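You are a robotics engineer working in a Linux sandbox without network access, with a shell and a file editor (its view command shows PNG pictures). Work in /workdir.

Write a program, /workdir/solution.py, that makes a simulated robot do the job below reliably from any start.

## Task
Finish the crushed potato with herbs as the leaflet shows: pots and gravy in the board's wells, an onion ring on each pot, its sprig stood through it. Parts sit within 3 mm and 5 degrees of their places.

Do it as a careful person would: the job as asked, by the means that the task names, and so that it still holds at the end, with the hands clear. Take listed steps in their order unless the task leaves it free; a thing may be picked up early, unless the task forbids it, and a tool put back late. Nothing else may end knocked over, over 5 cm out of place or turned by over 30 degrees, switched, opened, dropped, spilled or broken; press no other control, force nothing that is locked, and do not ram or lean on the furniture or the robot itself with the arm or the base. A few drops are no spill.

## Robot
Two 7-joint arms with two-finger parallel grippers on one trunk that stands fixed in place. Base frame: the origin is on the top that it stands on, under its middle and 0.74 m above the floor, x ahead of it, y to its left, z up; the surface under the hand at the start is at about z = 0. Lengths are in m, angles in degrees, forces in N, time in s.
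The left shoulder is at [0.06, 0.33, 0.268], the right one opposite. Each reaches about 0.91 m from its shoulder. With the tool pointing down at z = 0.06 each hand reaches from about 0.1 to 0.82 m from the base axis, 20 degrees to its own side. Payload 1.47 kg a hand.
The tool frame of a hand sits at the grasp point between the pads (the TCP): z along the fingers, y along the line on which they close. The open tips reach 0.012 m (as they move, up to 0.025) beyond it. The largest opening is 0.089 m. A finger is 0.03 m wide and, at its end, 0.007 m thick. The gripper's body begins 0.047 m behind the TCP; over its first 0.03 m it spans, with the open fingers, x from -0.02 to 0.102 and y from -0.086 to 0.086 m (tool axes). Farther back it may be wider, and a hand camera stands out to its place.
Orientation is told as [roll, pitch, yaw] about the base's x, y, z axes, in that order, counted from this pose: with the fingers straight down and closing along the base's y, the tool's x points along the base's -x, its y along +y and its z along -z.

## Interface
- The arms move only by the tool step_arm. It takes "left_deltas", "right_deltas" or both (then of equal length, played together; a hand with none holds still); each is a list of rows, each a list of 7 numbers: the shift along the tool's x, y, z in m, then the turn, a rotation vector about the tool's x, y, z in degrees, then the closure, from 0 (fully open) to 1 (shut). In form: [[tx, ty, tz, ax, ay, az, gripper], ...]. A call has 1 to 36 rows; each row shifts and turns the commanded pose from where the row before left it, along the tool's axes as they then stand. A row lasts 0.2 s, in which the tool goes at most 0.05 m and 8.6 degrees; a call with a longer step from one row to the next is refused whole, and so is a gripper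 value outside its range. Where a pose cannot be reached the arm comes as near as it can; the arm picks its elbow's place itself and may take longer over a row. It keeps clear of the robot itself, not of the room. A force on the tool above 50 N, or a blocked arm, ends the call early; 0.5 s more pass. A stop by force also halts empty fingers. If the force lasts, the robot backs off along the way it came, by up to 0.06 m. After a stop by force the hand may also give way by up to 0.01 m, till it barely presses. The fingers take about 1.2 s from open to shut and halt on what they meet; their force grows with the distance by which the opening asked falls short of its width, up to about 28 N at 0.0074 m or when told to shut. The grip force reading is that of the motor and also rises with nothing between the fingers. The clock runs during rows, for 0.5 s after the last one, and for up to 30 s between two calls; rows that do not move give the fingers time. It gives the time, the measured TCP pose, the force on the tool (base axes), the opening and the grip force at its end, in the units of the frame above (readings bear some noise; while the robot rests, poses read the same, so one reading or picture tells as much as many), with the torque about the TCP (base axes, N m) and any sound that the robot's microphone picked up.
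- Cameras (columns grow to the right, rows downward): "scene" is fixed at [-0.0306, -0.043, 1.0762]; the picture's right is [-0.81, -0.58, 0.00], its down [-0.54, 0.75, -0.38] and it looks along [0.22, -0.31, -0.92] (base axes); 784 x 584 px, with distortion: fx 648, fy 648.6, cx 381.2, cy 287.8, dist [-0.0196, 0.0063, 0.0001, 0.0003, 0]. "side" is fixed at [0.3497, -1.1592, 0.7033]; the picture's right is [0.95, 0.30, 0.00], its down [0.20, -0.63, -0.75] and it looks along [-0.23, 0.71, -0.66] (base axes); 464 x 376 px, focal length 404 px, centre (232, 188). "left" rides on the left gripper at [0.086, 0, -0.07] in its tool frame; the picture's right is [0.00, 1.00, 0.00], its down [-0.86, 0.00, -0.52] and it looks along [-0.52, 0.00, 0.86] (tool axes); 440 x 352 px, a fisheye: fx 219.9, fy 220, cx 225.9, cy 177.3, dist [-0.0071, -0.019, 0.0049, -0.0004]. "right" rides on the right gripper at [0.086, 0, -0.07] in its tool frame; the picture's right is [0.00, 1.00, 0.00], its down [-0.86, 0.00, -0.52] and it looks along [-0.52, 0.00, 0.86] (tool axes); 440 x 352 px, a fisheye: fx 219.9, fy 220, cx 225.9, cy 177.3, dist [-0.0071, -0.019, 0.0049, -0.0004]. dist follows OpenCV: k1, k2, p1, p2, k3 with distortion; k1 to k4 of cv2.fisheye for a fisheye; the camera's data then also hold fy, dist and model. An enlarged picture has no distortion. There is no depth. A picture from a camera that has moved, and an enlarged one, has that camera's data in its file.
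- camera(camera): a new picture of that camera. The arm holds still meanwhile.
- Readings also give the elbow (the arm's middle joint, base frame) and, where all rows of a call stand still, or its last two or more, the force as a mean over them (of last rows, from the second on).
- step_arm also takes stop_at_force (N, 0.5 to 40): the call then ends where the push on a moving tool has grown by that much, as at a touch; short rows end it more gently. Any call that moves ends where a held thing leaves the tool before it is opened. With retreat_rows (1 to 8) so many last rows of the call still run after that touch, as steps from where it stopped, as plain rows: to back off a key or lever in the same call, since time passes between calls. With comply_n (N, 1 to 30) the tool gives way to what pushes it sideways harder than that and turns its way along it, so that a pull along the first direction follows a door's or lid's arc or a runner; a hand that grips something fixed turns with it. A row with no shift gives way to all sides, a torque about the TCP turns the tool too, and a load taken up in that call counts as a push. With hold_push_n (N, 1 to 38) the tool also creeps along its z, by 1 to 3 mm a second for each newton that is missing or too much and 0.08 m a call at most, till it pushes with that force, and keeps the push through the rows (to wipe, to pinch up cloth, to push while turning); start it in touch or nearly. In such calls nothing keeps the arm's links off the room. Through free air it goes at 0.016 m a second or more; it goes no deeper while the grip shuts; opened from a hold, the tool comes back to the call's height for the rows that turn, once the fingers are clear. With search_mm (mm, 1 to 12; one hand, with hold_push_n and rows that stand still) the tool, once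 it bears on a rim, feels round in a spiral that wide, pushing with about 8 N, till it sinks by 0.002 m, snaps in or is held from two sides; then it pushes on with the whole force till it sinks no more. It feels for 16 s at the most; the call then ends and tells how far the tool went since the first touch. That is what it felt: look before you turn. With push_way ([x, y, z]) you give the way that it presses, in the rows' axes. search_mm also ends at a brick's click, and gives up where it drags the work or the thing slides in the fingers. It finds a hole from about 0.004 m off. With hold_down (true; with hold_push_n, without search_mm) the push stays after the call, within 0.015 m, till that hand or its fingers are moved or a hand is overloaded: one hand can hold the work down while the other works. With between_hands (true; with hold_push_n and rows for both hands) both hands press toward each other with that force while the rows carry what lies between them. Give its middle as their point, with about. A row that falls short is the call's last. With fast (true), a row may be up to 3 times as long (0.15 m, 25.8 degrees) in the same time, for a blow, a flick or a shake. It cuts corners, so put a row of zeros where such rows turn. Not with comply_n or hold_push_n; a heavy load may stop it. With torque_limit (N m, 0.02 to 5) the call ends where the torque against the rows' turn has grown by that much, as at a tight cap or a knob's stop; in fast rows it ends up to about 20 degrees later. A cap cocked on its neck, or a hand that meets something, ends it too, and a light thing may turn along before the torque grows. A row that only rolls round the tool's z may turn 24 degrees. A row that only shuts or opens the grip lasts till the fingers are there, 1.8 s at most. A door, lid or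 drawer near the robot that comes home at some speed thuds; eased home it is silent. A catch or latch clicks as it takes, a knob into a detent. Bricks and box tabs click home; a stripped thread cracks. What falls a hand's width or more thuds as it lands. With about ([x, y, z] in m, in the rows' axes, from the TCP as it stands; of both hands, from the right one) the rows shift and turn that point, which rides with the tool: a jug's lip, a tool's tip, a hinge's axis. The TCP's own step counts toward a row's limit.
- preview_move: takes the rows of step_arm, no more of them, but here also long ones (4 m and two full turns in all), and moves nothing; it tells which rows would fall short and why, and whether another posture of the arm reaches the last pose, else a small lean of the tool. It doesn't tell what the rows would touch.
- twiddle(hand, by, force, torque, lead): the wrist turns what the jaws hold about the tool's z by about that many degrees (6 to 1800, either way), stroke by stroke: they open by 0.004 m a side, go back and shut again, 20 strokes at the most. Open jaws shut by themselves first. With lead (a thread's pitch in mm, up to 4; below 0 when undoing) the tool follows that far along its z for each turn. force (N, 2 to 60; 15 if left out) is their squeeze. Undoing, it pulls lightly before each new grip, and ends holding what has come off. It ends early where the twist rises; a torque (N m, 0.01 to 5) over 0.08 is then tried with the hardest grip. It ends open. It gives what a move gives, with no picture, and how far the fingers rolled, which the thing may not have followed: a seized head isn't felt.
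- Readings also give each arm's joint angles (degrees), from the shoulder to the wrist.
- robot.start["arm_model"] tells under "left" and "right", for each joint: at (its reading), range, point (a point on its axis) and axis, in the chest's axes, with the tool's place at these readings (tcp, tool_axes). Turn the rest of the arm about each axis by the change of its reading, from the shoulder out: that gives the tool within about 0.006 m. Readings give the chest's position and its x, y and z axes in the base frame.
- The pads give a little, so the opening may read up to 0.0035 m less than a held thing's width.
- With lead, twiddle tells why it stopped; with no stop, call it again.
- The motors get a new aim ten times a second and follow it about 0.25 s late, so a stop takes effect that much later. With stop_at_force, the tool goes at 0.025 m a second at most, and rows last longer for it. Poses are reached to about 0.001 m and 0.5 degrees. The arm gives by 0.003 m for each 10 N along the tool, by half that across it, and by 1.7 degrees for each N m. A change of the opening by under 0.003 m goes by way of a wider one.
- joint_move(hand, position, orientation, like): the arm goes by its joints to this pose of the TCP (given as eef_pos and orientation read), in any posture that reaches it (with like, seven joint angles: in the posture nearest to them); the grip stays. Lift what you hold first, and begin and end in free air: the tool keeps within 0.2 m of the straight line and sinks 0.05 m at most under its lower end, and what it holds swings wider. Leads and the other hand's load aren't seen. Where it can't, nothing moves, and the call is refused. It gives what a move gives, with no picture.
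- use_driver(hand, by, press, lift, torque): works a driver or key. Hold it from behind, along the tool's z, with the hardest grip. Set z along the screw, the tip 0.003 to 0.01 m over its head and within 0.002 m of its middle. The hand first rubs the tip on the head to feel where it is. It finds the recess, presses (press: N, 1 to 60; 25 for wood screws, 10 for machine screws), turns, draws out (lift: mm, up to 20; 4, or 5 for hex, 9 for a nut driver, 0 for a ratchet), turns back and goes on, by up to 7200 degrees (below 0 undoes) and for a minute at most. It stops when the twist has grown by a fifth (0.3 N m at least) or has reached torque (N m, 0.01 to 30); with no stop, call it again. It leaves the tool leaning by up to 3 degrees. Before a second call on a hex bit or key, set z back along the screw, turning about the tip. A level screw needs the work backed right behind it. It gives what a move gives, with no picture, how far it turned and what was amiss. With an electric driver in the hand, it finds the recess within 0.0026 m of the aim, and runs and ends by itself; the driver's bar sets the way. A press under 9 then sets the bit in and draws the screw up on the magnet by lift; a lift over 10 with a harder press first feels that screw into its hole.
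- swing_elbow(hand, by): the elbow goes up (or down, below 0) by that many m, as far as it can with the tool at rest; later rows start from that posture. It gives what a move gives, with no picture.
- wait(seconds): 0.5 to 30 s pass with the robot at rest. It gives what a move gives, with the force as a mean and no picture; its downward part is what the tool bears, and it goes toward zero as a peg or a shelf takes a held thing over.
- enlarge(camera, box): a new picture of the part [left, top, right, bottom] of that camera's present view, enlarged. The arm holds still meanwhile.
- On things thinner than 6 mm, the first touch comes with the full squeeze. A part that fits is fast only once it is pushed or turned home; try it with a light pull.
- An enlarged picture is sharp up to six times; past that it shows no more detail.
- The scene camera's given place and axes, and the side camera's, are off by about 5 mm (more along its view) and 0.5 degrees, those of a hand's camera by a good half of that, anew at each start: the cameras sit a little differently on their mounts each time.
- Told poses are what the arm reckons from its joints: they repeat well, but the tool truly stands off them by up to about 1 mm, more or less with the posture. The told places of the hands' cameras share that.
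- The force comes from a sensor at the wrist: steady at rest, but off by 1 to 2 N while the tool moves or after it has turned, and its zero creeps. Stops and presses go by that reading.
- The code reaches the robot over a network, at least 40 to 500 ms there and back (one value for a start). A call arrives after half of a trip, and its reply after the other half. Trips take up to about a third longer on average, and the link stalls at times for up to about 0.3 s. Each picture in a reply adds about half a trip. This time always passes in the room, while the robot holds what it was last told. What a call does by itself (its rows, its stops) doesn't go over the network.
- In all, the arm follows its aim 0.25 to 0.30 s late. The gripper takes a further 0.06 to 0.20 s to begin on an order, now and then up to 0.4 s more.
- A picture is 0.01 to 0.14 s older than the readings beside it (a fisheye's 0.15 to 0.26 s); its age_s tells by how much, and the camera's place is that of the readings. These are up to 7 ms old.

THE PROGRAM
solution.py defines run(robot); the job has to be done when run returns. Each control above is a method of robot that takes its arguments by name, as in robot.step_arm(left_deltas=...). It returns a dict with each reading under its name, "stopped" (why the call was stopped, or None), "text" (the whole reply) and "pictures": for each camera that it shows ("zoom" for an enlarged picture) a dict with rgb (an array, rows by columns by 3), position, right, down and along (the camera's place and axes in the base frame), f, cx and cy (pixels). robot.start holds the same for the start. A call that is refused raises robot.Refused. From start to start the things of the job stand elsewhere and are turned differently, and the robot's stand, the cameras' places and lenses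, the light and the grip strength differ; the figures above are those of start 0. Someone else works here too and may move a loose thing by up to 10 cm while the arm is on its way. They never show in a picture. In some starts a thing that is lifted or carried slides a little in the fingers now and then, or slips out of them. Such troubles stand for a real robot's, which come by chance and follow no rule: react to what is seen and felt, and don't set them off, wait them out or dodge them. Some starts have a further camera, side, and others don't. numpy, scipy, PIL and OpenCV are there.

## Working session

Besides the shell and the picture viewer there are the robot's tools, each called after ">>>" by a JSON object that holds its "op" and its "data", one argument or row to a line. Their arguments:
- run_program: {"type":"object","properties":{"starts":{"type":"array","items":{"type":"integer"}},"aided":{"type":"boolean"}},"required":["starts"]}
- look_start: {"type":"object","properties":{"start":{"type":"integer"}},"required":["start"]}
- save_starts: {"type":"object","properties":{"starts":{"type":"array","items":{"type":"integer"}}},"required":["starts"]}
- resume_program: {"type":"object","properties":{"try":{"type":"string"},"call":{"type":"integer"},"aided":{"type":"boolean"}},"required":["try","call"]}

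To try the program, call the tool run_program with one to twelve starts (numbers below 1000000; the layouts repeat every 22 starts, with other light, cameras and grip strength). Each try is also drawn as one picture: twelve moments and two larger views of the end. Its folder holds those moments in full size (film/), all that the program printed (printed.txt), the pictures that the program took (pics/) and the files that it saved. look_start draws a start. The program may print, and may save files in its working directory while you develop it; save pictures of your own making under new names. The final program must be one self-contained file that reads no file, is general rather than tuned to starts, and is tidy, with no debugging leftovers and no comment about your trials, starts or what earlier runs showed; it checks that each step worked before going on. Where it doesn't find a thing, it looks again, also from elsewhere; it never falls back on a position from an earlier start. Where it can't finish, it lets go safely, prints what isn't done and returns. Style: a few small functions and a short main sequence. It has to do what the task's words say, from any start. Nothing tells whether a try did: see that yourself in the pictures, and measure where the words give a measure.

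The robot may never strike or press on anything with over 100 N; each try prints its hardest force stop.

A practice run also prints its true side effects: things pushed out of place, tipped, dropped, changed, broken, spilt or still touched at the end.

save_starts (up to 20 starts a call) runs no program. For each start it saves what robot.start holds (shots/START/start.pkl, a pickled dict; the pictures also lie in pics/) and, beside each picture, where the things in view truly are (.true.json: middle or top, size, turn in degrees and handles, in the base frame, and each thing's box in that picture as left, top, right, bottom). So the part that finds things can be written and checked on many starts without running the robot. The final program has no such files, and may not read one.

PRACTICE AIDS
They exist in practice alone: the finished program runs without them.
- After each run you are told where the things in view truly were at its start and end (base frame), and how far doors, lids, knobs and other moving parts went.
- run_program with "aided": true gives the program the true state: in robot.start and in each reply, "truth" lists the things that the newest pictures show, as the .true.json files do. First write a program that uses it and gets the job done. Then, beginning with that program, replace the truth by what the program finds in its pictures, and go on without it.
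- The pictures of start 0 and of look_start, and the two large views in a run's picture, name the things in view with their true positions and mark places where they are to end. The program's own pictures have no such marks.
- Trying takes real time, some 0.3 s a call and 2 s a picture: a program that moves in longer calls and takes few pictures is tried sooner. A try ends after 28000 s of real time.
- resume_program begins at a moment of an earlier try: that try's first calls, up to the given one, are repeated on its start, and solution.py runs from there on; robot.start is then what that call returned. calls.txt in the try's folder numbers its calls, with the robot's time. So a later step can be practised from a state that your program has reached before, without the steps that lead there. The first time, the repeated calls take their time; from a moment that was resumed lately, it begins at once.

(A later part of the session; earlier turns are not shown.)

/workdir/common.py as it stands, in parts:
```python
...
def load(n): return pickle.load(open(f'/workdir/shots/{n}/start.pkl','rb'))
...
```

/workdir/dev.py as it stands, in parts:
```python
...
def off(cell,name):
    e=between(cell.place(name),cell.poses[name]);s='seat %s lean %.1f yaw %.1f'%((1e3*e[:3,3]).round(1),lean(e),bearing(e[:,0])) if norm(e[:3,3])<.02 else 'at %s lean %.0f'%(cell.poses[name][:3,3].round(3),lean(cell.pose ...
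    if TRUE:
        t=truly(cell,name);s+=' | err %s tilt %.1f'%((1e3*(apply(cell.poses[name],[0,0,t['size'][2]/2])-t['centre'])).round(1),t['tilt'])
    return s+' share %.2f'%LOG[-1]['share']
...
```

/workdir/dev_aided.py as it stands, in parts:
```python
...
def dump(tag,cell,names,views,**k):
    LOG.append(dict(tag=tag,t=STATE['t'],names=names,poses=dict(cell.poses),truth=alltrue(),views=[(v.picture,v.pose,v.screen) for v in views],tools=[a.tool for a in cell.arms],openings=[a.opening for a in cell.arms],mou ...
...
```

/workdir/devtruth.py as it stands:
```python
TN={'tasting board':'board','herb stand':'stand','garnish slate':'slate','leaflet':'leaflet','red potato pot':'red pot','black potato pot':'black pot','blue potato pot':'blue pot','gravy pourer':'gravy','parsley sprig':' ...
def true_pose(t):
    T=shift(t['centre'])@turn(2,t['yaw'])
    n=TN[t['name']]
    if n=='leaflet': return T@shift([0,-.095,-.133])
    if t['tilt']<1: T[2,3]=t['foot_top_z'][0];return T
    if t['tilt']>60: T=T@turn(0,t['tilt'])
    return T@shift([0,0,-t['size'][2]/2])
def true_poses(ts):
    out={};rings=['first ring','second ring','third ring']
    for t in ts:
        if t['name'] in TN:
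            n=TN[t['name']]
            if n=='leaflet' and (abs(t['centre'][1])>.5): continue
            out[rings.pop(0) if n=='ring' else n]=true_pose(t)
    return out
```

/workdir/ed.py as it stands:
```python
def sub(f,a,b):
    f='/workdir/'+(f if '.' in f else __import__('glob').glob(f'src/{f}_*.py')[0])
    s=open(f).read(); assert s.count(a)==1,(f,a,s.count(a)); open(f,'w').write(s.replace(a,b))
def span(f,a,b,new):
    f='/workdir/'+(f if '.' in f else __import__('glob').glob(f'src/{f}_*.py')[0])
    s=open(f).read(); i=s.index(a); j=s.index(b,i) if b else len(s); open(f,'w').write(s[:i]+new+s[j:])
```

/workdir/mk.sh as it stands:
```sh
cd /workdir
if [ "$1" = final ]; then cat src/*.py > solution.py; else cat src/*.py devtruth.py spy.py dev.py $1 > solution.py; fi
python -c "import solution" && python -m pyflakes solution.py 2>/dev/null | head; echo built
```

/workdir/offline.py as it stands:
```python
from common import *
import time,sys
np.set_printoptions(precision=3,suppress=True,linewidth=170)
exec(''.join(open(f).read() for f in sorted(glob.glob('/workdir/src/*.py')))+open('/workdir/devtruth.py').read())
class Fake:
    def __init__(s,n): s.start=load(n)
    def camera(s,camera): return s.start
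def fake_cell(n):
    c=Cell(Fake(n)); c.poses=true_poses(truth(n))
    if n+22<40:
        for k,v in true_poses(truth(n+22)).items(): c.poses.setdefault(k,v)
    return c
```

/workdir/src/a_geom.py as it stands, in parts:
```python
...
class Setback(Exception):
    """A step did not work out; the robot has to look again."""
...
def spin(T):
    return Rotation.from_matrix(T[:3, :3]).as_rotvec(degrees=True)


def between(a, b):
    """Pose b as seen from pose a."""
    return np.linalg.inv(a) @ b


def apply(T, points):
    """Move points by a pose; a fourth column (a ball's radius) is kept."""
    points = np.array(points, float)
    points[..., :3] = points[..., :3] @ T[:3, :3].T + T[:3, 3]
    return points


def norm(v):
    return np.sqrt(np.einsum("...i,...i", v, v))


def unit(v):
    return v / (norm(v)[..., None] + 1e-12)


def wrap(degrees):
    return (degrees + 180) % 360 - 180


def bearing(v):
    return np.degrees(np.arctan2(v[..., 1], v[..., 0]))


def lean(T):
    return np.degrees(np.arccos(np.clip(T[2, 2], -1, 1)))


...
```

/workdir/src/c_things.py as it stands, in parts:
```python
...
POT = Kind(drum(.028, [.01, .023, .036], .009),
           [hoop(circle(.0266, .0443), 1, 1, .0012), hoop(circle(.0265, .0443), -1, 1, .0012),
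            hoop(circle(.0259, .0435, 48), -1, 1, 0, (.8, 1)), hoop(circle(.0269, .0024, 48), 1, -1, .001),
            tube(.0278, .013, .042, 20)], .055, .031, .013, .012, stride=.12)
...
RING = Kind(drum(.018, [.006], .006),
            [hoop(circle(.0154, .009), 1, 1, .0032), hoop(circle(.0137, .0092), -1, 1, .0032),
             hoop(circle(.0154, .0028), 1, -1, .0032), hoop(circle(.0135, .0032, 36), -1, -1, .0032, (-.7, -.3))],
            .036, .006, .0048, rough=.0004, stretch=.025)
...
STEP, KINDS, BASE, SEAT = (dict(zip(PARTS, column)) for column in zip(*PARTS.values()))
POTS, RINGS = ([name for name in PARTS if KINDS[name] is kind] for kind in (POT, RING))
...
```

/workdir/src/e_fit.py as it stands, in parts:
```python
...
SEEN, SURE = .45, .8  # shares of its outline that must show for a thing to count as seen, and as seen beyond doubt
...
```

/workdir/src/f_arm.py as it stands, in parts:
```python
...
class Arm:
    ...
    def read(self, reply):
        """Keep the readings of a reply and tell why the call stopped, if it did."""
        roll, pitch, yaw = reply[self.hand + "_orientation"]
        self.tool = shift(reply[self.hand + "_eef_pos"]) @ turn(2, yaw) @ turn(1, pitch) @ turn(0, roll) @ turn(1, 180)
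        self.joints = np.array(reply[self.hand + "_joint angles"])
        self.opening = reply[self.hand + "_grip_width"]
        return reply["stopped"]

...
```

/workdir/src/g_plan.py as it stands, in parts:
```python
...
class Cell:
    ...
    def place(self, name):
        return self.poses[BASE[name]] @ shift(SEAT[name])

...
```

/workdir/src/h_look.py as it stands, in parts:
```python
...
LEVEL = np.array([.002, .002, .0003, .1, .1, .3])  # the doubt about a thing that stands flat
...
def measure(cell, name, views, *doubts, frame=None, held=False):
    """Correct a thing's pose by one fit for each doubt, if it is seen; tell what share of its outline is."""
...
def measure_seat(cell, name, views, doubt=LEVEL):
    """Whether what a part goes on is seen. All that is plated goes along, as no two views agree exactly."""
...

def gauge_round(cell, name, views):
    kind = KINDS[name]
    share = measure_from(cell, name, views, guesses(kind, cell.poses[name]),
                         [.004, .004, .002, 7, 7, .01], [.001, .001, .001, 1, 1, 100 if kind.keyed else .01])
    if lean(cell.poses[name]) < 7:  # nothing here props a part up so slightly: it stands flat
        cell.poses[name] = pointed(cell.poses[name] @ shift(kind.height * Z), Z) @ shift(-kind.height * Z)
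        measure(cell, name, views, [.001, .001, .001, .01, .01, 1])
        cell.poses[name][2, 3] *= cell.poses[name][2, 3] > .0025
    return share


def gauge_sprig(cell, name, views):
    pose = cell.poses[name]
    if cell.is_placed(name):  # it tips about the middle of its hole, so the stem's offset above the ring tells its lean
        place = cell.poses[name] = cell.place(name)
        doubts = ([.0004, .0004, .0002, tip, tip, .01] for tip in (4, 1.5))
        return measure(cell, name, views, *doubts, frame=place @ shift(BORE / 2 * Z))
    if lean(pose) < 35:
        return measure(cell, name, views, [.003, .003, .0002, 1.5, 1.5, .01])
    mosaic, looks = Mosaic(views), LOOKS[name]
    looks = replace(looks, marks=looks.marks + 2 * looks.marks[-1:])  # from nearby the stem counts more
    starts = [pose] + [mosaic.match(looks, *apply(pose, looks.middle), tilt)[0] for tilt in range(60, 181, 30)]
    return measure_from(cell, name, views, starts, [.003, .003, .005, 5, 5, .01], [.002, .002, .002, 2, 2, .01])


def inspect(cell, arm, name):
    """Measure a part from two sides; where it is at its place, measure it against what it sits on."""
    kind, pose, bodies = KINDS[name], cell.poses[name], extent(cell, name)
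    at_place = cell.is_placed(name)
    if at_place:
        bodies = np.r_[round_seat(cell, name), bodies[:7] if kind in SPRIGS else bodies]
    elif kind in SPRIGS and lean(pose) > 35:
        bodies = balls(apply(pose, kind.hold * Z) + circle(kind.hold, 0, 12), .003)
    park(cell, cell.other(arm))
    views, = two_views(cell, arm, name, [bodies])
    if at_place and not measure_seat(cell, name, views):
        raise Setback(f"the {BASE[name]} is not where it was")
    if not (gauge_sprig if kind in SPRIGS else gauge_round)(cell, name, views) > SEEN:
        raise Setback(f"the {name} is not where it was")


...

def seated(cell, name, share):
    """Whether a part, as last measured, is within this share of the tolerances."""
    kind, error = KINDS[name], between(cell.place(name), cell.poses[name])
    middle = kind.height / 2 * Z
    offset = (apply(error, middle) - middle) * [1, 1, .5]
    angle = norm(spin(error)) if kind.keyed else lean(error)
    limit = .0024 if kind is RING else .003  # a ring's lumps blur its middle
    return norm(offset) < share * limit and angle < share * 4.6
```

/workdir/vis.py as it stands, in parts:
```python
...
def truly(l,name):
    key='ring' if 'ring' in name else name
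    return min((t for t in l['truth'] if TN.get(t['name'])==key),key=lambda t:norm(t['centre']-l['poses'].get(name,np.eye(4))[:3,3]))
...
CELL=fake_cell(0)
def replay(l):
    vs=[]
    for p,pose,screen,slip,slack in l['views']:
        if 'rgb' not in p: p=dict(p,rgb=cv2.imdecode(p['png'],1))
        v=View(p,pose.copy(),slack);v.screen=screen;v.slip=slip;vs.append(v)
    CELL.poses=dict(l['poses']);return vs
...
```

>>> {"op": "run_program", "data": {
  "starts": [2000,2001,2002,2003,2004,2005,2006,2007]
}}

```text
start 2000: the program ran to its end; ended at 948 s after 443 calls; force stops 0; side effects: none; picture: runs/044_start2000/film.png
truly, at the start (base frame, m): tasting board middle [0.249, -0.322, 0.015], turned -81.0 degrees; red potato pot middle [0.064, -0.116, 0.023], turned 84.0 degrees; onion ring middle [0.216, -0.635, 0.011], turned 12.0 degrees; parsley sprig middle [0.461, -0.728, 0.017], turned -90.0 degrees; black potato pot middle [0.12, -0.017, 0.023], turned -74.0 degrees; onion ring middle [0.4, -0.409, 0.006], turned 24.0 degrees; purple basil sprig middle [0.157, -0.604, 0.016], turned -4.0 degrees; blue potato pot middle [0.399, -0.27, 0.023], turned 82.0 degrees; onion ring middle [0.474, -0.641, 0.006], turned -101.0 degrees; rosemary sprig middle [0.358, -0.593, 0.058], turned -90.0 degrees; gravy pourer middle [0.398, -0.025, 0.03], turned -98.0 degrees; leaflet middle [0.574, -0.341, 0.133], turned -91.0 degrees; garnish slate middle [0.258, -0.647, 0.003], turned -98.0 degrees; herb stand middle [0.357, -0.65, 0.014], turned -90.0 degrees
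truly, at the end (base frame, m): tasting board middle [0.249, -0.322, 0.015], turned -81.0 degrees; red potato pot middle [0.23, -0.199, 0.041], turned 102.0 degrees; onion ring middle [0.245, -0.286, 0.069], turned 178.0 degrees; parsley sprig middle [0.232, -0.2, 0.079], turned -79.0 degrees; black potato pot middle [0.244, -0.287, 0.041], turned -112.0 degrees; onion ring middle [0.23, -0.199, 0.069], turned 100.0 degrees; purple basil sprig middle [0.245, -0.289, 0.081], turned -80.0 degrees; blue potato pot middle [0.257, -0.376, 0.041], turned 123.0 degrees; onion ring middle [0.257, -0.376, 0.069], turned -58.0 degrees; rosemary sprig middle [0.257, -0.378, 0.09], turned -50.0 degrees; gravy pourer middle [0.271, -0.461, 0.048], turned -81.0 degrees; garnish slate middle [0.258, -0.647, 0.003], turned -98.0 degrees; steel cross middle [0.274, 0.575, 0.009], turned -82.0 degrees
All parts sit in their places.

start 2001: the program ran to its end; ended at 1537 s after 759 calls; force stops 0; side effects: none; picture: runs/044_start2001/film.png
truly, at the start (base frame, m): tasting board middle [0.305, 0.208, 0.015], turned 87.0 degrees; red potato pot middle [0.177, 0.46, 0.023], turned 110.0 degrees; onion ring middle [0.156, 0.204, 0.006], turned -60.0 degrees; parsley sprig middle [0.09, 0.094, 0.017], turned -125.0 degrees; black potato pot middle [0.147, 0.58, 0.023], turned -36.0 degrees; onion ring middle [0.14, -0.133, 0.01], turned 23.0 degrees; purple basil sprig middle [0.426, 0.153, 0.016], turned -4.0 degrees; blue potato pot middle [0.442, 0.553, 0.023], turned 4.0 degrees; onion ring middle [0.241, -0.302, 0.006], turned -129.0 degrees; rosemary sprig middle [0.347, -0.027, 0.058], turned -82.0 degrees; gravy pourer middle [0.348, 0.47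, 0.03], turned 102.0 degrees; leaflet middle [0.599, 0.175, 0.133], turned -97.0 degrees; herb stand middle [0.354, -0.084, 0.014], turned -82.0 degrees; garnish slate middle [0.192, -0.135, 0.003], turned -68.0 degrees
truly, at the end (base frame, m): tasting board middle [0.305, 0.208, 0.015], turned 87.0 degrees; red potato pot middle [0.299, 0.082, 0.041], turned 42.0 degrees; onion ring middle [0.302, 0.174, 0.069], turned -61.0 degrees; parsley sprig middle [0.298, 0.08, 0.079], turned -51.0 degrees; black potato pot middle [0.303, 0.173, 0.041], turned -138.0 degrees; onion ring middle [0.309, 0.263, 0.069], turned 43.0 degrees; purple basil sprig middle [0.302, 0.171, 0.081], turned -167.0 degrees; blue potato pot middle [0.308, 0.263, 0.041], turned -75.0 degrees; onion ring middle [0.299, 0.083, 0.069], turned -102.0 degrees; rosemary sprig middle [0.309, 0.261, 0.09], turned -144.0 degrees; gravy pourer middle [0.312, 0.347, 0.048], turned 90.0 degrees; sea salt box middle [0.127, -0.635, 0.009], turned -84.0 degrees; gravy stock box middle [0.227, -0.625, 0.009], turned -84.0 degrees; herb rub tin middle [0.327, -0.63, 0.009], turned -90.0 degrees
Setback: it found no way there; nothing moved
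Setback: the basil has shifted
All parts sit in their places.

start 2002: the program ran to its end; ended at 825 s after 414 calls; force stops 0; side effects: none; picture: runs/044_start2002/film.png
truly, at the start (base frame, m): tasting board middle [0.232, -0.28, 0.015], turned -90.0 degrees; red potato pot middle [0.503, 0.053, 0.023], turned -98.0 degrees; onion ring middle [0.135, -0.681, 0.012], turned -45.0 degrees; parsley sprig middle [0.362, -0.359, 0.017], turned 123.0 degrees; black potato pot middle [0.369, -0.035, 0.023], turned -87.0 degrees; onion ring middle [0.3, -0.757, 0.006], turned -36.0 degrees; purple basil sprig middle [0.418, -0.584, 0.016], turned -137.0 degrees; blue potato pot middle [0.256, -0.029, 0.023], turned -78.0 degrees; onion ring middle [0.366, -0.445, 0.006], turned -33.0 degrees; rosemary sprig middle [0.293, -0.531, 0.058], turned -96.0 degrees; gravy pourer middle [0.12, -0.063, 0.03], turned 67.0 degrees; leaflet middle [0.561, -0.275, 0.133], turned -86.0 degrees; garnish slate middle [0.096, -0.615, 0.003], turned -66.0 degrees; herb stand middle [0.286, -0.588, 0.014], turned -96.0 degrees
truly, at the end (base frame, m): tasting board middle [0.232, -0.28, 0.015], turned -90.0 degrees; red potato pot middle [0.232, -0.156, 0.041], turned -142.0 degrees; onion ring middle [0.233, -0.335, 0.069], turned 9.0 degrees; parsley sprig middle [0.232, -0.158, 0.079], turned -73.0 degrees; black potato pot middle [0.232, -0.246, 0.041], turned -74.0 degrees; onion ring middle [0.233, -0.155, 0.069], turned 47.0 degrees; purple basil sprig middle [0.233, -0.248, 0.081], turned -61.0 degrees; blue potato pot middle [0.232, -0.335, 0.041], turned -144.0 degrees; onion ring middle [0.232, -0.246, 0.069], turned -64.0 degrees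; rosemary sprig middle [0.231, -0.337, 0.09], turned -98.0 degrees; gravy pourer middle [0.232, -0.419, 0.048], turned -90.0 degrees; garnish slate middle [0.094, -0.616, 0.003], turned -68.0 degrees; steel cross middle [0.224, 0.625, 0.009], turned -82.0 degrees; skewer middle [0.354, 0.663, 0.081], turned -90.0 degrees; skewer middle [0.354, 0.623, 0.081], turned -90.0 degrees; skewer middle [0.354, 0.583, 0.081], turned -90.0 degrees
All parts sit in their places.

start 2003: the program ran to its end; ended at 854 s after 456 calls; force stops 0; side effects: none; picture: runs/044_start2003/film.png
truly, at the start (base frame, m): tasting board middle [0.264, -0.305, 0.015], turned -94.0 degrees; red potato pot middle [0.046, -0.129, 0.023], turned -141.0 degrees; onion ring middle [0.431, -0.402, 0.006], turned -88.0 degrees; parsley sprig middle [0.444, -0.698, 0.017], turned 25.0 degrees; black potato pot middle [0.395, -0.218, 0.023], turned -149.0 degrees; onion ring middle [0.423, -0.484, 0.006], turned -33.0 degrees; purple basil sprig middle [0.456, -0.59, 0.016], turned 178.0 degrees; blue potato pot middle [0.409, 0.016, 0.023], turned 59.0 degrees; onion ring middle [0.143, -0.587, 0.006], turned 72.0 degrees; rosemary sprig middle [0.332, -0.591, 0.058], turned -87.0 degrees; gravy pourer middle [0.186, -0.064, 0.03], turned 155.0 degrees; garnish slate middle [0.252, -0.647, 0.003], turned -90.0 degrees; herb stand middle [0.334, -0.648, 0.014], turned -87.0 degrees; leaflet middle [0.602, -0.399, 0.133], turned -91.0 degrees
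truly, at the end (base frame, m): tasting board middle [0.264, -0.305, 0.015], turned -94.0 degrees; red potato pot middle [0.274, -0.179, 0.041], turned -76.0 degrees; onion ring middle [0.261, -0.36, 0.069], turned 91.0 degrees; parsley sprig middle [0.274, -0.177, 0.079], turned -93.0 degrees; black potato pot middle [0.266, -0.269, 0.041], turned -165.0 degrees; onion ring middle [0.266, -0.269, 0.069], turned 36.0 degrees; purple basil sprig middle [0.267, -0.271, 0.081], turned -80.0 degrees; blue potato pot middle [0.261, -0.359, 0.041], turned -8.0 degrees; onion ring middle [0.275, -0.179, 0.069], turned 169.0 degrees; rosemary sprig middle [0.261, -0.361, 0.09], turned -62.0 degrees; gravy pourer middle [0.256, -0.444, 0.048], turned -94.0 degrees; garnish slate middle [0.252, -0.647, 0.003], turned -90.0 degrees; steel cross middle [0.274, 0.575, 0.009], turned -82.0 degrees; herb stand middle [0.334, -0.648, 0.014], turned -87.0 degrees
Setback: the fingers did not get the third ring
All parts sit in their places.

start 2004: the program ran to its end; ended at 1097 s after 497 calls; force stops 0; side effects: none; picture: runs/044_start2004/film.png
truly, at the start (base frame, m): tasting board middle [0.262, 0.008, 0.015], turned -91.0 degrees; red potato pot middle [0.423, 0.064, 0.023], turned 79.0 degrees; onion ring middle [0.11, -0.22, 0.006], turned -119.0 degrees; parsley sprig middle [0.169, -0.405, 0.017], turned -13.0 degrees; black potato pot middle [0.336, 0.252, 0.023], turned -64.0 degrees; onion ring middle [0.298, -0.544, 0.006], turned 86.0 degrees; purple basil sprig middle [0.399, -0.156, 0.016], turned 134.0 degrees; blue potato pot middle [0.213, 0.301, 0.023], turned -70.0 degrees; onion ring middle [0.273, -0.352, 0.012],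 turned 81.0 degrees; rosemary sprig middle [0.385, -0.309, 0.058], turned -90.0 degrees; gravy pourer middle [0.148, 0.084, 0.03], turned -14.0 degrees; leaflet middle [0.583, -0.028, 0.133], turned -94.0 degrees; herb stand middle [0.385, -0.366, 0.014], turned -90.0 degrees; garnish slate middle [0.267, -0.361, 0.003], turned -94.0 degrees
truly, at the end (base frame, m): tasting board middle [0.262, 0.008, 0.015], turned -91.0 degrees; red potato pot middle [0.264, 0.134, 0.041], turned 94.0 degrees; onion ring middle [0.259, -0.044, 0.069], turned 137.0 degrees; parsley sprig middle [0.266, 0.132, 0.079], turned 67.0 degrees; black potato pot middle [0.263, 0.044, 0.041], turned -110.0 degrees; onion ring middle [0.264, 0.135, 0.069], turned -168.0 degrees; purple basil sprig middle [0.262, 0.043, 0.081], turned -121.0 degrees; blue potato pot middle [0.26, -0.046, 0.041], turned -111.0 degrees; onion ring middle [0.263, 0.045, 0.069], turned 154.0 degrees; rosemary sprig middle [0.262, -0.046, 0.09], turned -32.0 degrees; gravy pourer middle [0.258, -0.131, 0.048], turned -91.0 degrees; sea salt box middle [0.127, -0.835, 0.009], turned -84.0 degrees; gravy stock box middle [0.227, -0.825, 0.009], turned -84.0 degrees; steel cross middle [0.274, 0.875, 0.009], turned -82.0 degrees; post sleeve middle [0.402, 0.748, 0.101], turned -90.0 degrees; herb rub tin middle [0.327, -0.83, 0.009], turned -90.0 degrees
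Setback: stopped (right hand): the held thing left the tool; the commanded pose is now the measured one
All parts sit in their places.

start 2005: the program ran to its end; ended at 986 s after 514 calls; force stops 0; side effects: none; picture: runs/044_start2005/film.png
truly, at the start (base frame, m): tasting board middle [0.257, 0.05, 0.015], turned -88.0 degrees; red potato pot middle [0.21, 0.385, 0.023], turned 19.0 degrees; onion ring middle [0.168, -0.311, 0.011], turned -63.0 degrees; parsley sprig middle [0.461, -0.103, 0.017], turned -176.0 degrees; black potato pot middle [0.403, 0.166, 0.023], turned -97.0 degrees; onion ring middle [0.389, -0.033, 0.006], turned 86.0 degrees; purple basil sprig middle [0.116, -0.183, 0.016], turned -149.0 degrees; blue potato pot middle [0.408, 0.041, 0.023], turned 63.0 degrees; onion ring middle [0.451, -0.404, 0.006], turned 166.0 degrees; rosemary sprig middle [0.358, -0.193, 0.058], turned -90.0 degrees; gravy pourer middle [0.302, 0.368, 0.03], turned -47.0 degrees; herb stand middle [0.357, -0.25, 0.014], turned -90.0 degrees; leaflet middle [0.577, 0.17, 0.133], turned -88.0 degrees; garnish slate middle [0.225, -0.258, 0.003], turned -105.0 degrees
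truly, at the end (base frame, m): tasting board middle [0.258, 0.052, 0.015], turned -89.0 degrees; red potato pot middle [0.256, 0.178, 0.041], turned -88.0 degrees; onion ring middle [0.26, -0.002, 0.069], turned -24.0 degrees; parsley sprig middle [0.256, 0.176, 0.079], turned -87.0 degrees; black potato pot middle [0.258, 0.086, 0.041], turned -100.0 degrees; onion ring middle [0.259, 0.087, 0.069], turned 86.0 degrees; purple basil sprig middle [0.258, 0.085, 0.081], turned -75.0 degrees; blue potato pot middle [0.259, -0.002, 0.041], turned 77.0 degrees; onion ring middle [0.256, 0.176, 0.069], turned -117.0 degrees; rosemary sprig middle [0.261, -0.003, 0.09], turned -52.0 degrees; gravy pourer middle [0.262, -0.088, 0.048], turned -88.0 degrees; sea salt box middle [0.127, -0.735, 0.009], turned -84.0 degrees; gravy stock box middle [0.227, -0.725, 0.009], turned -84.0 degrees; herb rub tin middle [0.327, -0.73, 0.009], turned -90.0 degrees; post sleeve middle [0.402, 0.848, 0.101], turned -90.0 degrees
Setback: it found no way there; nothing moved
All parts sit in their places.

start 2006: the program ran to its end; ended at 914 s after 469 calls; force stops 0; side effects: none; picture: runs/044_start2006/film.png
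truly, at the start (base frame, m): tasting board middle [0.345, 0.156, 0.015], turned -96.0 degrees; red potato pot middle [0.191, 0.307, 0.023], turned 91.0 degrees; onion ring middle [0.227, -0.07, 0.012], turned -115.0 degrees; parsley sprig middle [0.152, -0.167, 0.017], turned -19.0 degrees; black potato pot middle [0.344, 0.395, 0.023], turned -91.0 degrees; onion ring middle [0.309, -0.306, 0.006], turned -55.0 degrees; purple basil sprig middle [0.2, 0.045, 0.016], turned -142.0 degrees; blue potato pot middle [0.207, 0.144, 0.023], turned 110.0 degrees; onion ring middle [0.119, -0.036, 0.006], turned -101.0 degrees; rosemary sprig middle [0.396, -0.097, 0.058], turned -103.0 degrees; gravy pourer middle [0.214, 0.479, 0.03], turned -122.0 degrees; leaflet middle [0.572, 0.13, 0.133], turned -97.0 degrees; herb stand middle [0.383, -0.152, 0.014], turned -103.0 degrees; garnish slate middle [0.252, -0.147, 0.003], turned -90.0 degrees
truly, at the end (base frame, m): tasting board middle [0.345, 0.156, 0.015], turned -96.0 degrees; red potato pot middle [0.358, 0.281, 0.041], turned 109.0 degrees; onion ring middle [0.348, 0.191, 0.069], turned -58.0 degrees; parsley sprig middle [0.359, 0.279, 0.079], turned -82.0 degrees; black potato pot middle [0.347, 0.191, 0.041], turned -166.0 degrees; onion ring middle [0.358, 0.28, 0.069], turned -81.0 degrees; purple basil sprig middle [0.349, 0.19, 0.081], turned 146.0 degrees; blue potato pot middle [0.34, 0.101, 0.041], turned 85.0 degrees; onion ring middle [0.34, 0.101, 0.069], turned -139.0 degrees; rosemary sprig middle [0.339, 0.099, 0.09], turned -81.0 degrees; gravy pourer middle [0.331, 0.016, 0.048], turned -95.0 degrees; sea salt box middle [0.127, -0.635, 0.009], turned -84.0 degrees; gravy stock box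 middle [0.227, -0.625, 0.009], turned -84.0 degrees; herb rub tin middle [0.327, -0.63, 0.009], turned -90.0 degrees
All parts sit in their places.

start 2007: the program ran to its end; ended at 1138 s after 609 calls; force stops 0; side effects: none; picture: runs/044_start2007/film.png
truly, at the start (base frame, m): tasting board middle [0.226, -0.337, 0.015], turned 100.0 degrees; red potato pot middle [0.092, -0.075, 0.023], turned -26.0 degrees; onion ring middle [0.43, -0.562, 0.006], turned 93.0 degrees; parsley sprig middle [0.384, -0.475, 0.017], turned 62.0 degrees; black potato pot middle [0.511, -0.011, 0.023], turned -74.0 degrees; onion ring middle [0.378, -0.794, 0.006], turned -106.0 degrees; purple basil sprig middle [0.259, -0.654, 0.022], turned 179.0 degrees; blue potato pot middle [0.234, 0.012, 0.023], turned -161.0 degrees; onion ring middle [0.093, -0.541, 0.006], turned -101.0 degrees; rosemary sprig middle [0.357, -0.61, 0.058], turned -90.0 degrees; gravy pourer middle [0.382, -0.277, 0.03], turned -70.0 degrees; garnish slate middle [0.265, -0.678, 0.003], turned -97.0 degrees; leaflet middle [0.584, -0.346, 0.133], turned -86.0 degrees
truly, at the end (base frame, m): tasting board middle [0.226, -0.337, 0.015], turned 100.0 degrees; red potato pot middle [0.248, -0.459, 0.041], turned -32.0 degrees; onion ring middle [0.249, -0.46, 0.069], turned 88.0 degrees; parsley sprig middle [0.247, -0.461, 0.079], turned -111.0 degrees; black potato pot middle [0.233, -0.373, 0.041], turned -171.0 degrees; onion ring middle [0.217, -0.283, 0.069], turned -59.0 degrees; purple basil sprig middle [0.233, -0.375, 0.081], turned -154.0 degrees; blue potato pot middle [0.216, -0.282, 0.041], turned -168.0 degrees; onion ring middle [0.233, -0.373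, 0.069], turned -27.0 degrees; rosemary sprig middle [0.217, -0.284, 0.09], turned -105.0 degrees; gravy pourer middle [0.201, -0.199, 0.048], turned 101.0 degrees; garnish slate middle [0.265, -0.678, 0.003], turned -97.0 degrees; steel cross middle [0.274, 0.575, 0.009], turned -82.0 degrees; herb stand middle [0.356, -0.667, 0.014], turned -90.0 degrees
Setback: the fingers did not get the black pot
All parts sit in their places.
```

```bash
cd /workdir && for d in runs/044_*; do echo "== $d"; cut -c1-140 $d/printed.txt; done; ls runs/044_start2000
```

```text
== runs/044_start2000
All parts sit in their places.
== runs/044_start2001
Setback: it found no way there; nothing moved
Setback: the basil has shifted
All parts sit in their places.
== runs/044_start2002
All parts sit in their places.
== runs/044_start2003
Setback: the fingers did not get the third ring
All parts sit in their places.
== runs/044_start2004
Setback: stopped (right hand): the held thing left the tool; the commanded pose is now the measured one
All parts sit in their places.
== runs/044_start2005
Setback: it found no way there; nothing moved
All parts sit in their places.
== runs/044_start2006
All parts sit in their places.
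== runs/044_start2007
Setback: the fingers did not get the black pot
All parts sit in their places.
calls.txt
film
film.png
pics
printed.txt
solution.py
```

```bash
cd /workdir && cat > ends.py <<'EOF'
import numpy as np
# board x y yaw | red ring parsley | black ring basil | blue ring rosemary | gravy x y yaw   (mm, from the printed true end places)
E={2000:'249 -322 -81  230 -199 230 -199 232 -200  244 -287 245 -286 245 -289  257 -376 257 -376 257 -378  271 -461 -81',
2001:'305 208 87  299 82 299 83 298 80  303 173 302 174 302 171  308 263 309 263 309 261  312 347 90',
2002:'232 -280 -90  232 -156 233 -155 232 -158  232 -246 232 -246 233 -248  232 -335 233 -335 231 -337  232 -419 -90',
2003:'264 -305 -94  274 -179 275 -179 274 -177  266 -269 266 -269 267 -271  261 -359 261 -360 261 -361  256 -444 -94',
2004:'262 8 -91  264 134 264 135 266 132  263 44 263 45 262 43  260 -46 259 -44 262 -46  258 -131 -91',
2005:'258 52 -89  256 178 256 176 256 176  258 86 259 87 258 85  259 -2 260 -2 261 -3  262 -88 -88',
2006:'345 156 -96  358 281 358 280 359 279  347 191 348 191 349 190  340 101 340 101 339 99  331 16 -95',
2007:'226 -337 100  248 -459 249 -460 247 -461  233 -373 233 -373 233 -375  216 -282 217 -283 217 -284  201 -199 101',
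}
for k,s in E.items():
    v=np.array(s.split(),float);b,a=v[:2],np.radians(v[2]);u=np.array([np.cos(a),np.sin(a)]);P=v[3:21].reshape(3,3,2);n=lambda x:np.linalg.norm(x,axis=-1)
    W=b+np.outer([-125,-35,55],u)
    print(k,'pots',n(P[:,0]-W).round(1),'rings',n(P[:,1]-P[:,0]).round(1),'sprigs',n(P[:,2]-P[:,0]).round(1),'(from well',n(P[:,2]-W).round(1),') gravy %.1f mm %d deg'%(n(v[21:23]-b-140*u),v[23]-v[2]))
EOF
python ends.py; ls runs/044_start2005/film | tail -4; ls runs/044_start2005/pics | tail -8; python -c "
from PIL import Image;print(Image.open('/workdir/runs/044_start2005/film.png').size)"
```

```text
2000 pots [0.7 0.6 0.7] rings [0.  1.4 0. ] sprigs [2.2 2.2 2. ] (from well [2.9 2.2 1.8] ) gravy 0.7 mm 0 deg
2001 pots [1.3 0.2 0.1] rings [1.  1.4 1. ] sprigs [2.2 2.2 2.2] (from well [3.2 2.4 2.2] ) gravy 0.9 mm 3 deg
2002 pots [1. 1. 0.] rings [1.4 0.  1. ] sprigs [2.  2.2 2.2] (from well [3.  3.2 2.2] ) gravy 1.0 mm 0 deg
2003 pots [1.8 1.2 1.2] rings [1. 0. 1.] sprigs [2.  2.2 2. ] (from well [3.5 1.1 1.4] ) gravy 1.9 mm 0 deg
2004 pots [1.  1.1 1.4] rings [1.  1.  2.2] sprigs [2.8 1.4 2. ] (from well [2.1 0.6 1.4] ) gravy 1.8 mm 0 deg
2005 pots [1.  1.2 1. ] rings [2.  1.4 1. ] sprigs [2.  1.  2.2] (from well [1.  2.1 2. ] ) gravy 1.6 mm 1 deg
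2006 pots [0.7 1.7 0.8] rings [1. 1. 0.] sprigs [2.2 2.2 2.2] (from well [1.6 0.9 2.3] ) gravy 1.0 mm 1 deg
2007 pots [1.1 1.8 0.9] rings [1.4 0.  1.4] sprigs [2.2 2.  2.2] (from well [1.1 3.7 1.3] ) gravy 0.7 mm 1 deg
08_506s.png
09_624s.png
10_857s.png
11_986s.png
552_zoom.json
552_zoom.png
554_zoom.json
554_zoom.png
557_zoom.json
557_zoom.png
559_zoom.json
559_zoom.png
(1280, 1000)
```

View /workdir/runs/044_start2005/film.png

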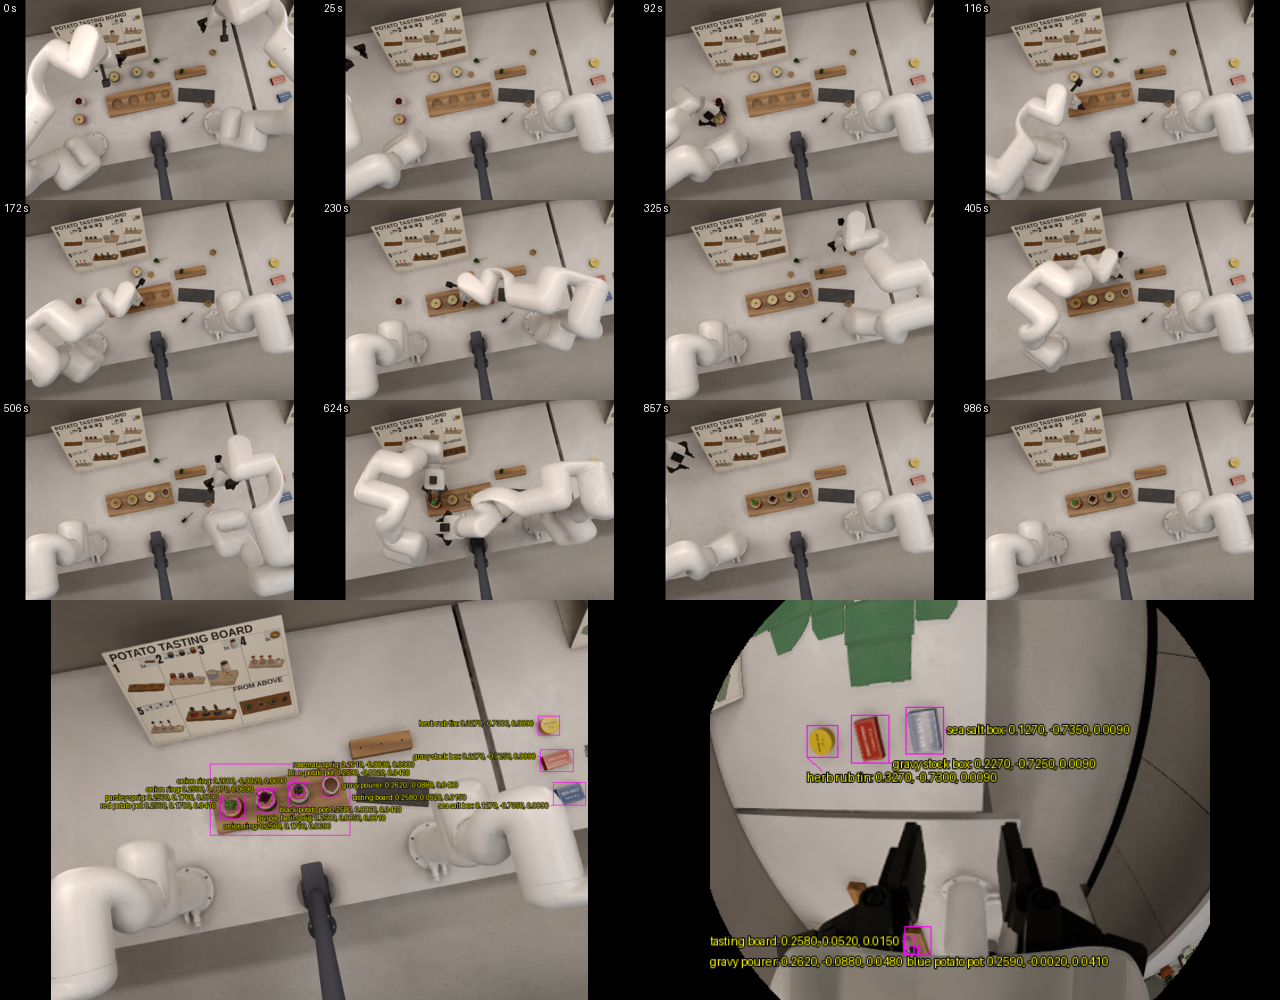

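```bash
cd /workdir && cat > t8.py <<'EOF'
exec(open('vis.py').read())
R=[];Q=[]
for pat in sys.argv[1:]:
 for f in sorted(glob.glob(f'runs/{pat}_*/log.pkl')):
    L=pickle.load(open(f,'rb'));E=dict(truth=pickle.load(open(f.replace('log.','end.'),'rb')),poses=L[-1]['poses'])
    yaw=np.median([wrap(bearing(l['after'][:,0])-truly(E,'board')['yaw']) for l in L if l['name']=='board' and l['tag']=='inspect'][-4:])
    a=np.radians(truly(E,'board')['yaw']+np.clip(yaw,-.5,.5));u=np.array([np.cos(a),np.sin(a)])
    def last(name,tag):
        ls=[l for l in L if l['name']==name and l['tag']==tag];ls=[l for l in ls if l['t']==ls[-1]['t']]
        l=ls[-1] if pat>='043' else max(ls,key=lambda l:l['share']);CELL.poses=dict(l['poses']);h=KINDS[name].height*(.5 if KINDS[name] is not POT or pat>='043' else 1)*Z
        return 1e3*(apply(l['after'],h)-apply(CELL.place(name),h))[:2]
    for s,r in zip(('parsley','basil','rosemary'),RINGS):
        p=BASE[s];well=np.array(truly(E,'board')['centre'][:2])+SEAT[p][0]*u
        ts,tp,tr=(1e3*(truly(E,n)['centre'][:2]-well) for n in (s,p,r))
        if norm(ts)>9: continue
        mp,ms,mr=last(p,'gauge_round'),last(s,'gauge_sprig'),last(r,'gauge_round');w=unit(ms);B=np.array([w,[-w[1],w[0]]])
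        R.append([B@x for x in (tp,mp,ts-tp,ms,ts,mp+ms,tr,mp+mr)])
R=np.array(R);print(len(R))
for i,n in enumerate(['pot true','pot seen','sprig-pot true','sprig-pot seen','sprig true','sprig seen','ring true','ring seen']):
    print('%15s'%n,'mean',R[:,i].mean(0).round(2),'sd',R[:,i].std(0).round(2),'|.|',np.percentile(norm(R[:,i]),[50,90,100]).round(1),'>3: %.2f'%(norm(R[:,i])>3).mean(), 'common sd',np.sqrt(abs(((R[:,i]-R[:,i].mean(0))*(R[:,i^1]-R[:,i^1].mean(0))).mean(0))).round(2))
EOF
python t8.py 040 041 043
```

```text
71
       pot true mean [-0.27 -0.  ] sd [0.75 0.62] |.| [1.  1.5 2. ] >3: 0.00 common sd [0.55 0.44]
       pot seen mean [-0.12  0.14] sd [0.58 0.51] |.| [0.7 1.2 1.4] >3: 0.00 common sd [0.55 0.44]
 sprig-pot true mean [2.12 0.03] sd [0.36 0.46] |.| [2.2 2.8 3.2] >3: 0.01 common sd [0.1 0. ]
 sprig-pot seen mean [2.23 0.  ] sd [0.3 0. ] |.| [2.2 2.6 2.9] >3: 0.00 common sd [0.1 0. ]
     sprig true mean [1.85 0.02] sd [0.72 0.7 ] |.| [2.  3.  3.6] >3: 0.11 common sd [0.56 0.48]
     sprig seen mean [2.11 0.14] sd [0.62 0.51] |.| [2.2 2.9 3.6] >3: 0.06 common sd [0.56 0.48]
      ring true mean [-0.21  0.14] sd [1.   1.07] |.| [1.2 2.2 3.4] >3: 0.01 common sd [0.89 0.9 ]
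      ring seen mean [-0.03  0.29] sd [0.95 0.94] |.| [1.2 2.3 2.6] >3: 0.00 common sd [0.89 0.9 ]
```

```bash
cd /workdir && cat > t9.py <<'EOF'
exec(open('vis.py').read())
R=[]
for pat in sys.argv[2:]:
 for f in sorted(glob.glob(f'runs/{pat}/log.pkl')):
    L=pickle.load(open(f,'rb'));E=dict(truth=pickle.load(open(f.replace('log.','end.'),'rb')),poses=L[-1]['poses'])
    yaw=np.median([wrap(bearing(l['after'][:,0])-truly(E,'board')['yaw']) for l in L if l['name']=='board' and l['tag']=='inspect'][-4:])
    a=np.radians(truly(E,'board')['yaw']+np.clip(yaw,-.5,.5));u=np.array([np.cos(a),np.sin(a)])
    for i,l in enumerate(L[:-1]):
        if l['tag']=='inspect' and l['name'] in POTS and l['share']>SEEN:
            p=l['name'];name=L[i+1]['name'];vs=replay(l);CELL.done=set()
            if not measure_seat(CELL,name,vs): continue
            s=measure(CELL,'board',vs,LEVEL,frame=CELL.place(name))
            well=np.array(truly(l,'board')['centre'][:2])+SEAT[p][0]*u
            R.append((name in RINGS,s,*(1e3*(CELL.poses[p]-CELL.place(p))[:2,3]),*(1e3*(truly(l,p)['centre'][:2]-well))))
pickle.dump(R,open(sys.argv[1],'wb'))
EOF
(OMP_NUM_THREADS=1 python t9.py r1.pkl '041_*' & OMP_NUM_THREADS=1 python t9.py r2.pkl '043_*'; wait)
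python - <<'EOF'
import pickle,numpy as np
np.set_printoptions(precision=2,suppress=True,linewidth=160)
R=np.array(pickle.load(open('/workdir/r1.pkl','rb'))+pickle.load(open('/workdir/r2.pkl','rb')))
for k in 0,1:
    r=R[R[:,0]==k];e=r[:,2:4]-r[:,4:];print(k,len(r),'share',np.nanpercentile(r[:,1],[0,5,25,50]),np.isnan(r[:,1]).sum(),'seen sd',r[:,2:4].std(0),'true sd',r[:,4:].std(0),'err',e.mean(0),e.std(0),abs(e).max(0),'seen max',np.percentile(np.hypot(*r[:,2:4].T),[50,90,99,100]))
EOF
```

```text
0 123 share [0.61 0.78 0.86 0.89] 0 seen sd [0.57 0.62] true sd [0.62 0.77] err [ 0.19 -0.14] [0.52 0.41] [1.68 1.23] seen max [0.69 1.3  1.82 2.48]
1 102 share [0.5  0.82 0.92 0.96] 0 seen sd [0.63 0.66] true sd [0.71 0.71] err [ 0.14 -0.04] [0.55 0.53] [2.5  2.69] seen max [0.74 1.35 2.2  3.52]
```

```bash
cd /workdir && python - <<'EOF'
from ed import *
span('h','def seated',None,'''def seated(cell, name, share):
    """Whether a part, as last measured, is within this share of the tolerances, on its seat and over its well."""
    kind, base, pose, place = KINDS[name], BASE[name], cell.poses[name], cell.place(name)
    offset = apply(pose - place, kind.height / 2 * Z) * [1, 1, .5]
    play = (cell.poses[base] - cell.place(base))[:2, 3] if base in POTS else 0
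    angle = norm(spin(between(place, pose))) if kind.keyed else lean(between(place, pose))
    limit = .0024 if kind is RING else .003  # a ring's lumps blur its middle
    return max(norm(offset) / limit, norm(offset[:2] + play) / .0031, angle / 4.6) < share


''')
sub('h','''        raise Setback(f"the {BASE[name]} is not where it was")
''','''        raise Setback(f"the {BASE[name]} is not where it was")
    if at_place and BASE[name] in POTS:
        measure(cell, "board", [copy(view) for view in views], LEVEL, frame=cell.place(name))
''')
sub('dev.py','''    if TRUE:
        t=truly(cell,name)''','''    if BASE[name] in POTS and s[0]=='s': s+=' well %.1f'%(1e3*norm(apply(cell.poses[name],KINDS[name].height/2*Z)[:2]-cell.place(BASE[name])[:2,3]))
    if TRUE:
        t=truly(cell,name)''')
EOF
bash mk.sh; sed -n '/^def inspect/,/^def recheck/p' src/h_look.py
```

```text
built
def inspect(cell, arm, name):
    """Measure a part from two sides; where it is at its place, measure it against what it sits on."""
    kind, pose, bodies = KINDS[name], cell.poses[name], extent(cell, name)
    at_place = cell.is_placed(name)
    if at_place:
        bodies = np.r_[round_seat(cell, name), bodies[:7] if kind in SPRIGS else bodies]
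    elif kind in SPRIGS and lean(pose) > 35:
        bodies = balls(apply(pose, kind.hold * Z) + circle(kind.hold, 0, 12), .003)
    park(cell, cell.other(arm))
    views, = two_views(cell, arm, name, [bodies])
    if at_place and not measure_seat(cell, name, views):
        raise Setback(f"the {BASE[name]} is not where it was")
    if at_place and BASE[name] in POTS:
        measure(cell, "board", [copy(view) for view in views], LEVEL, frame=cell.place(name))
    if not (gauge_sprig if kind in SPRIGS else gauge_round)(cell, name, views) > SEEN:
        raise Setback(f"the {name} is not where it was")


def recheck(cell, arm, name):
```

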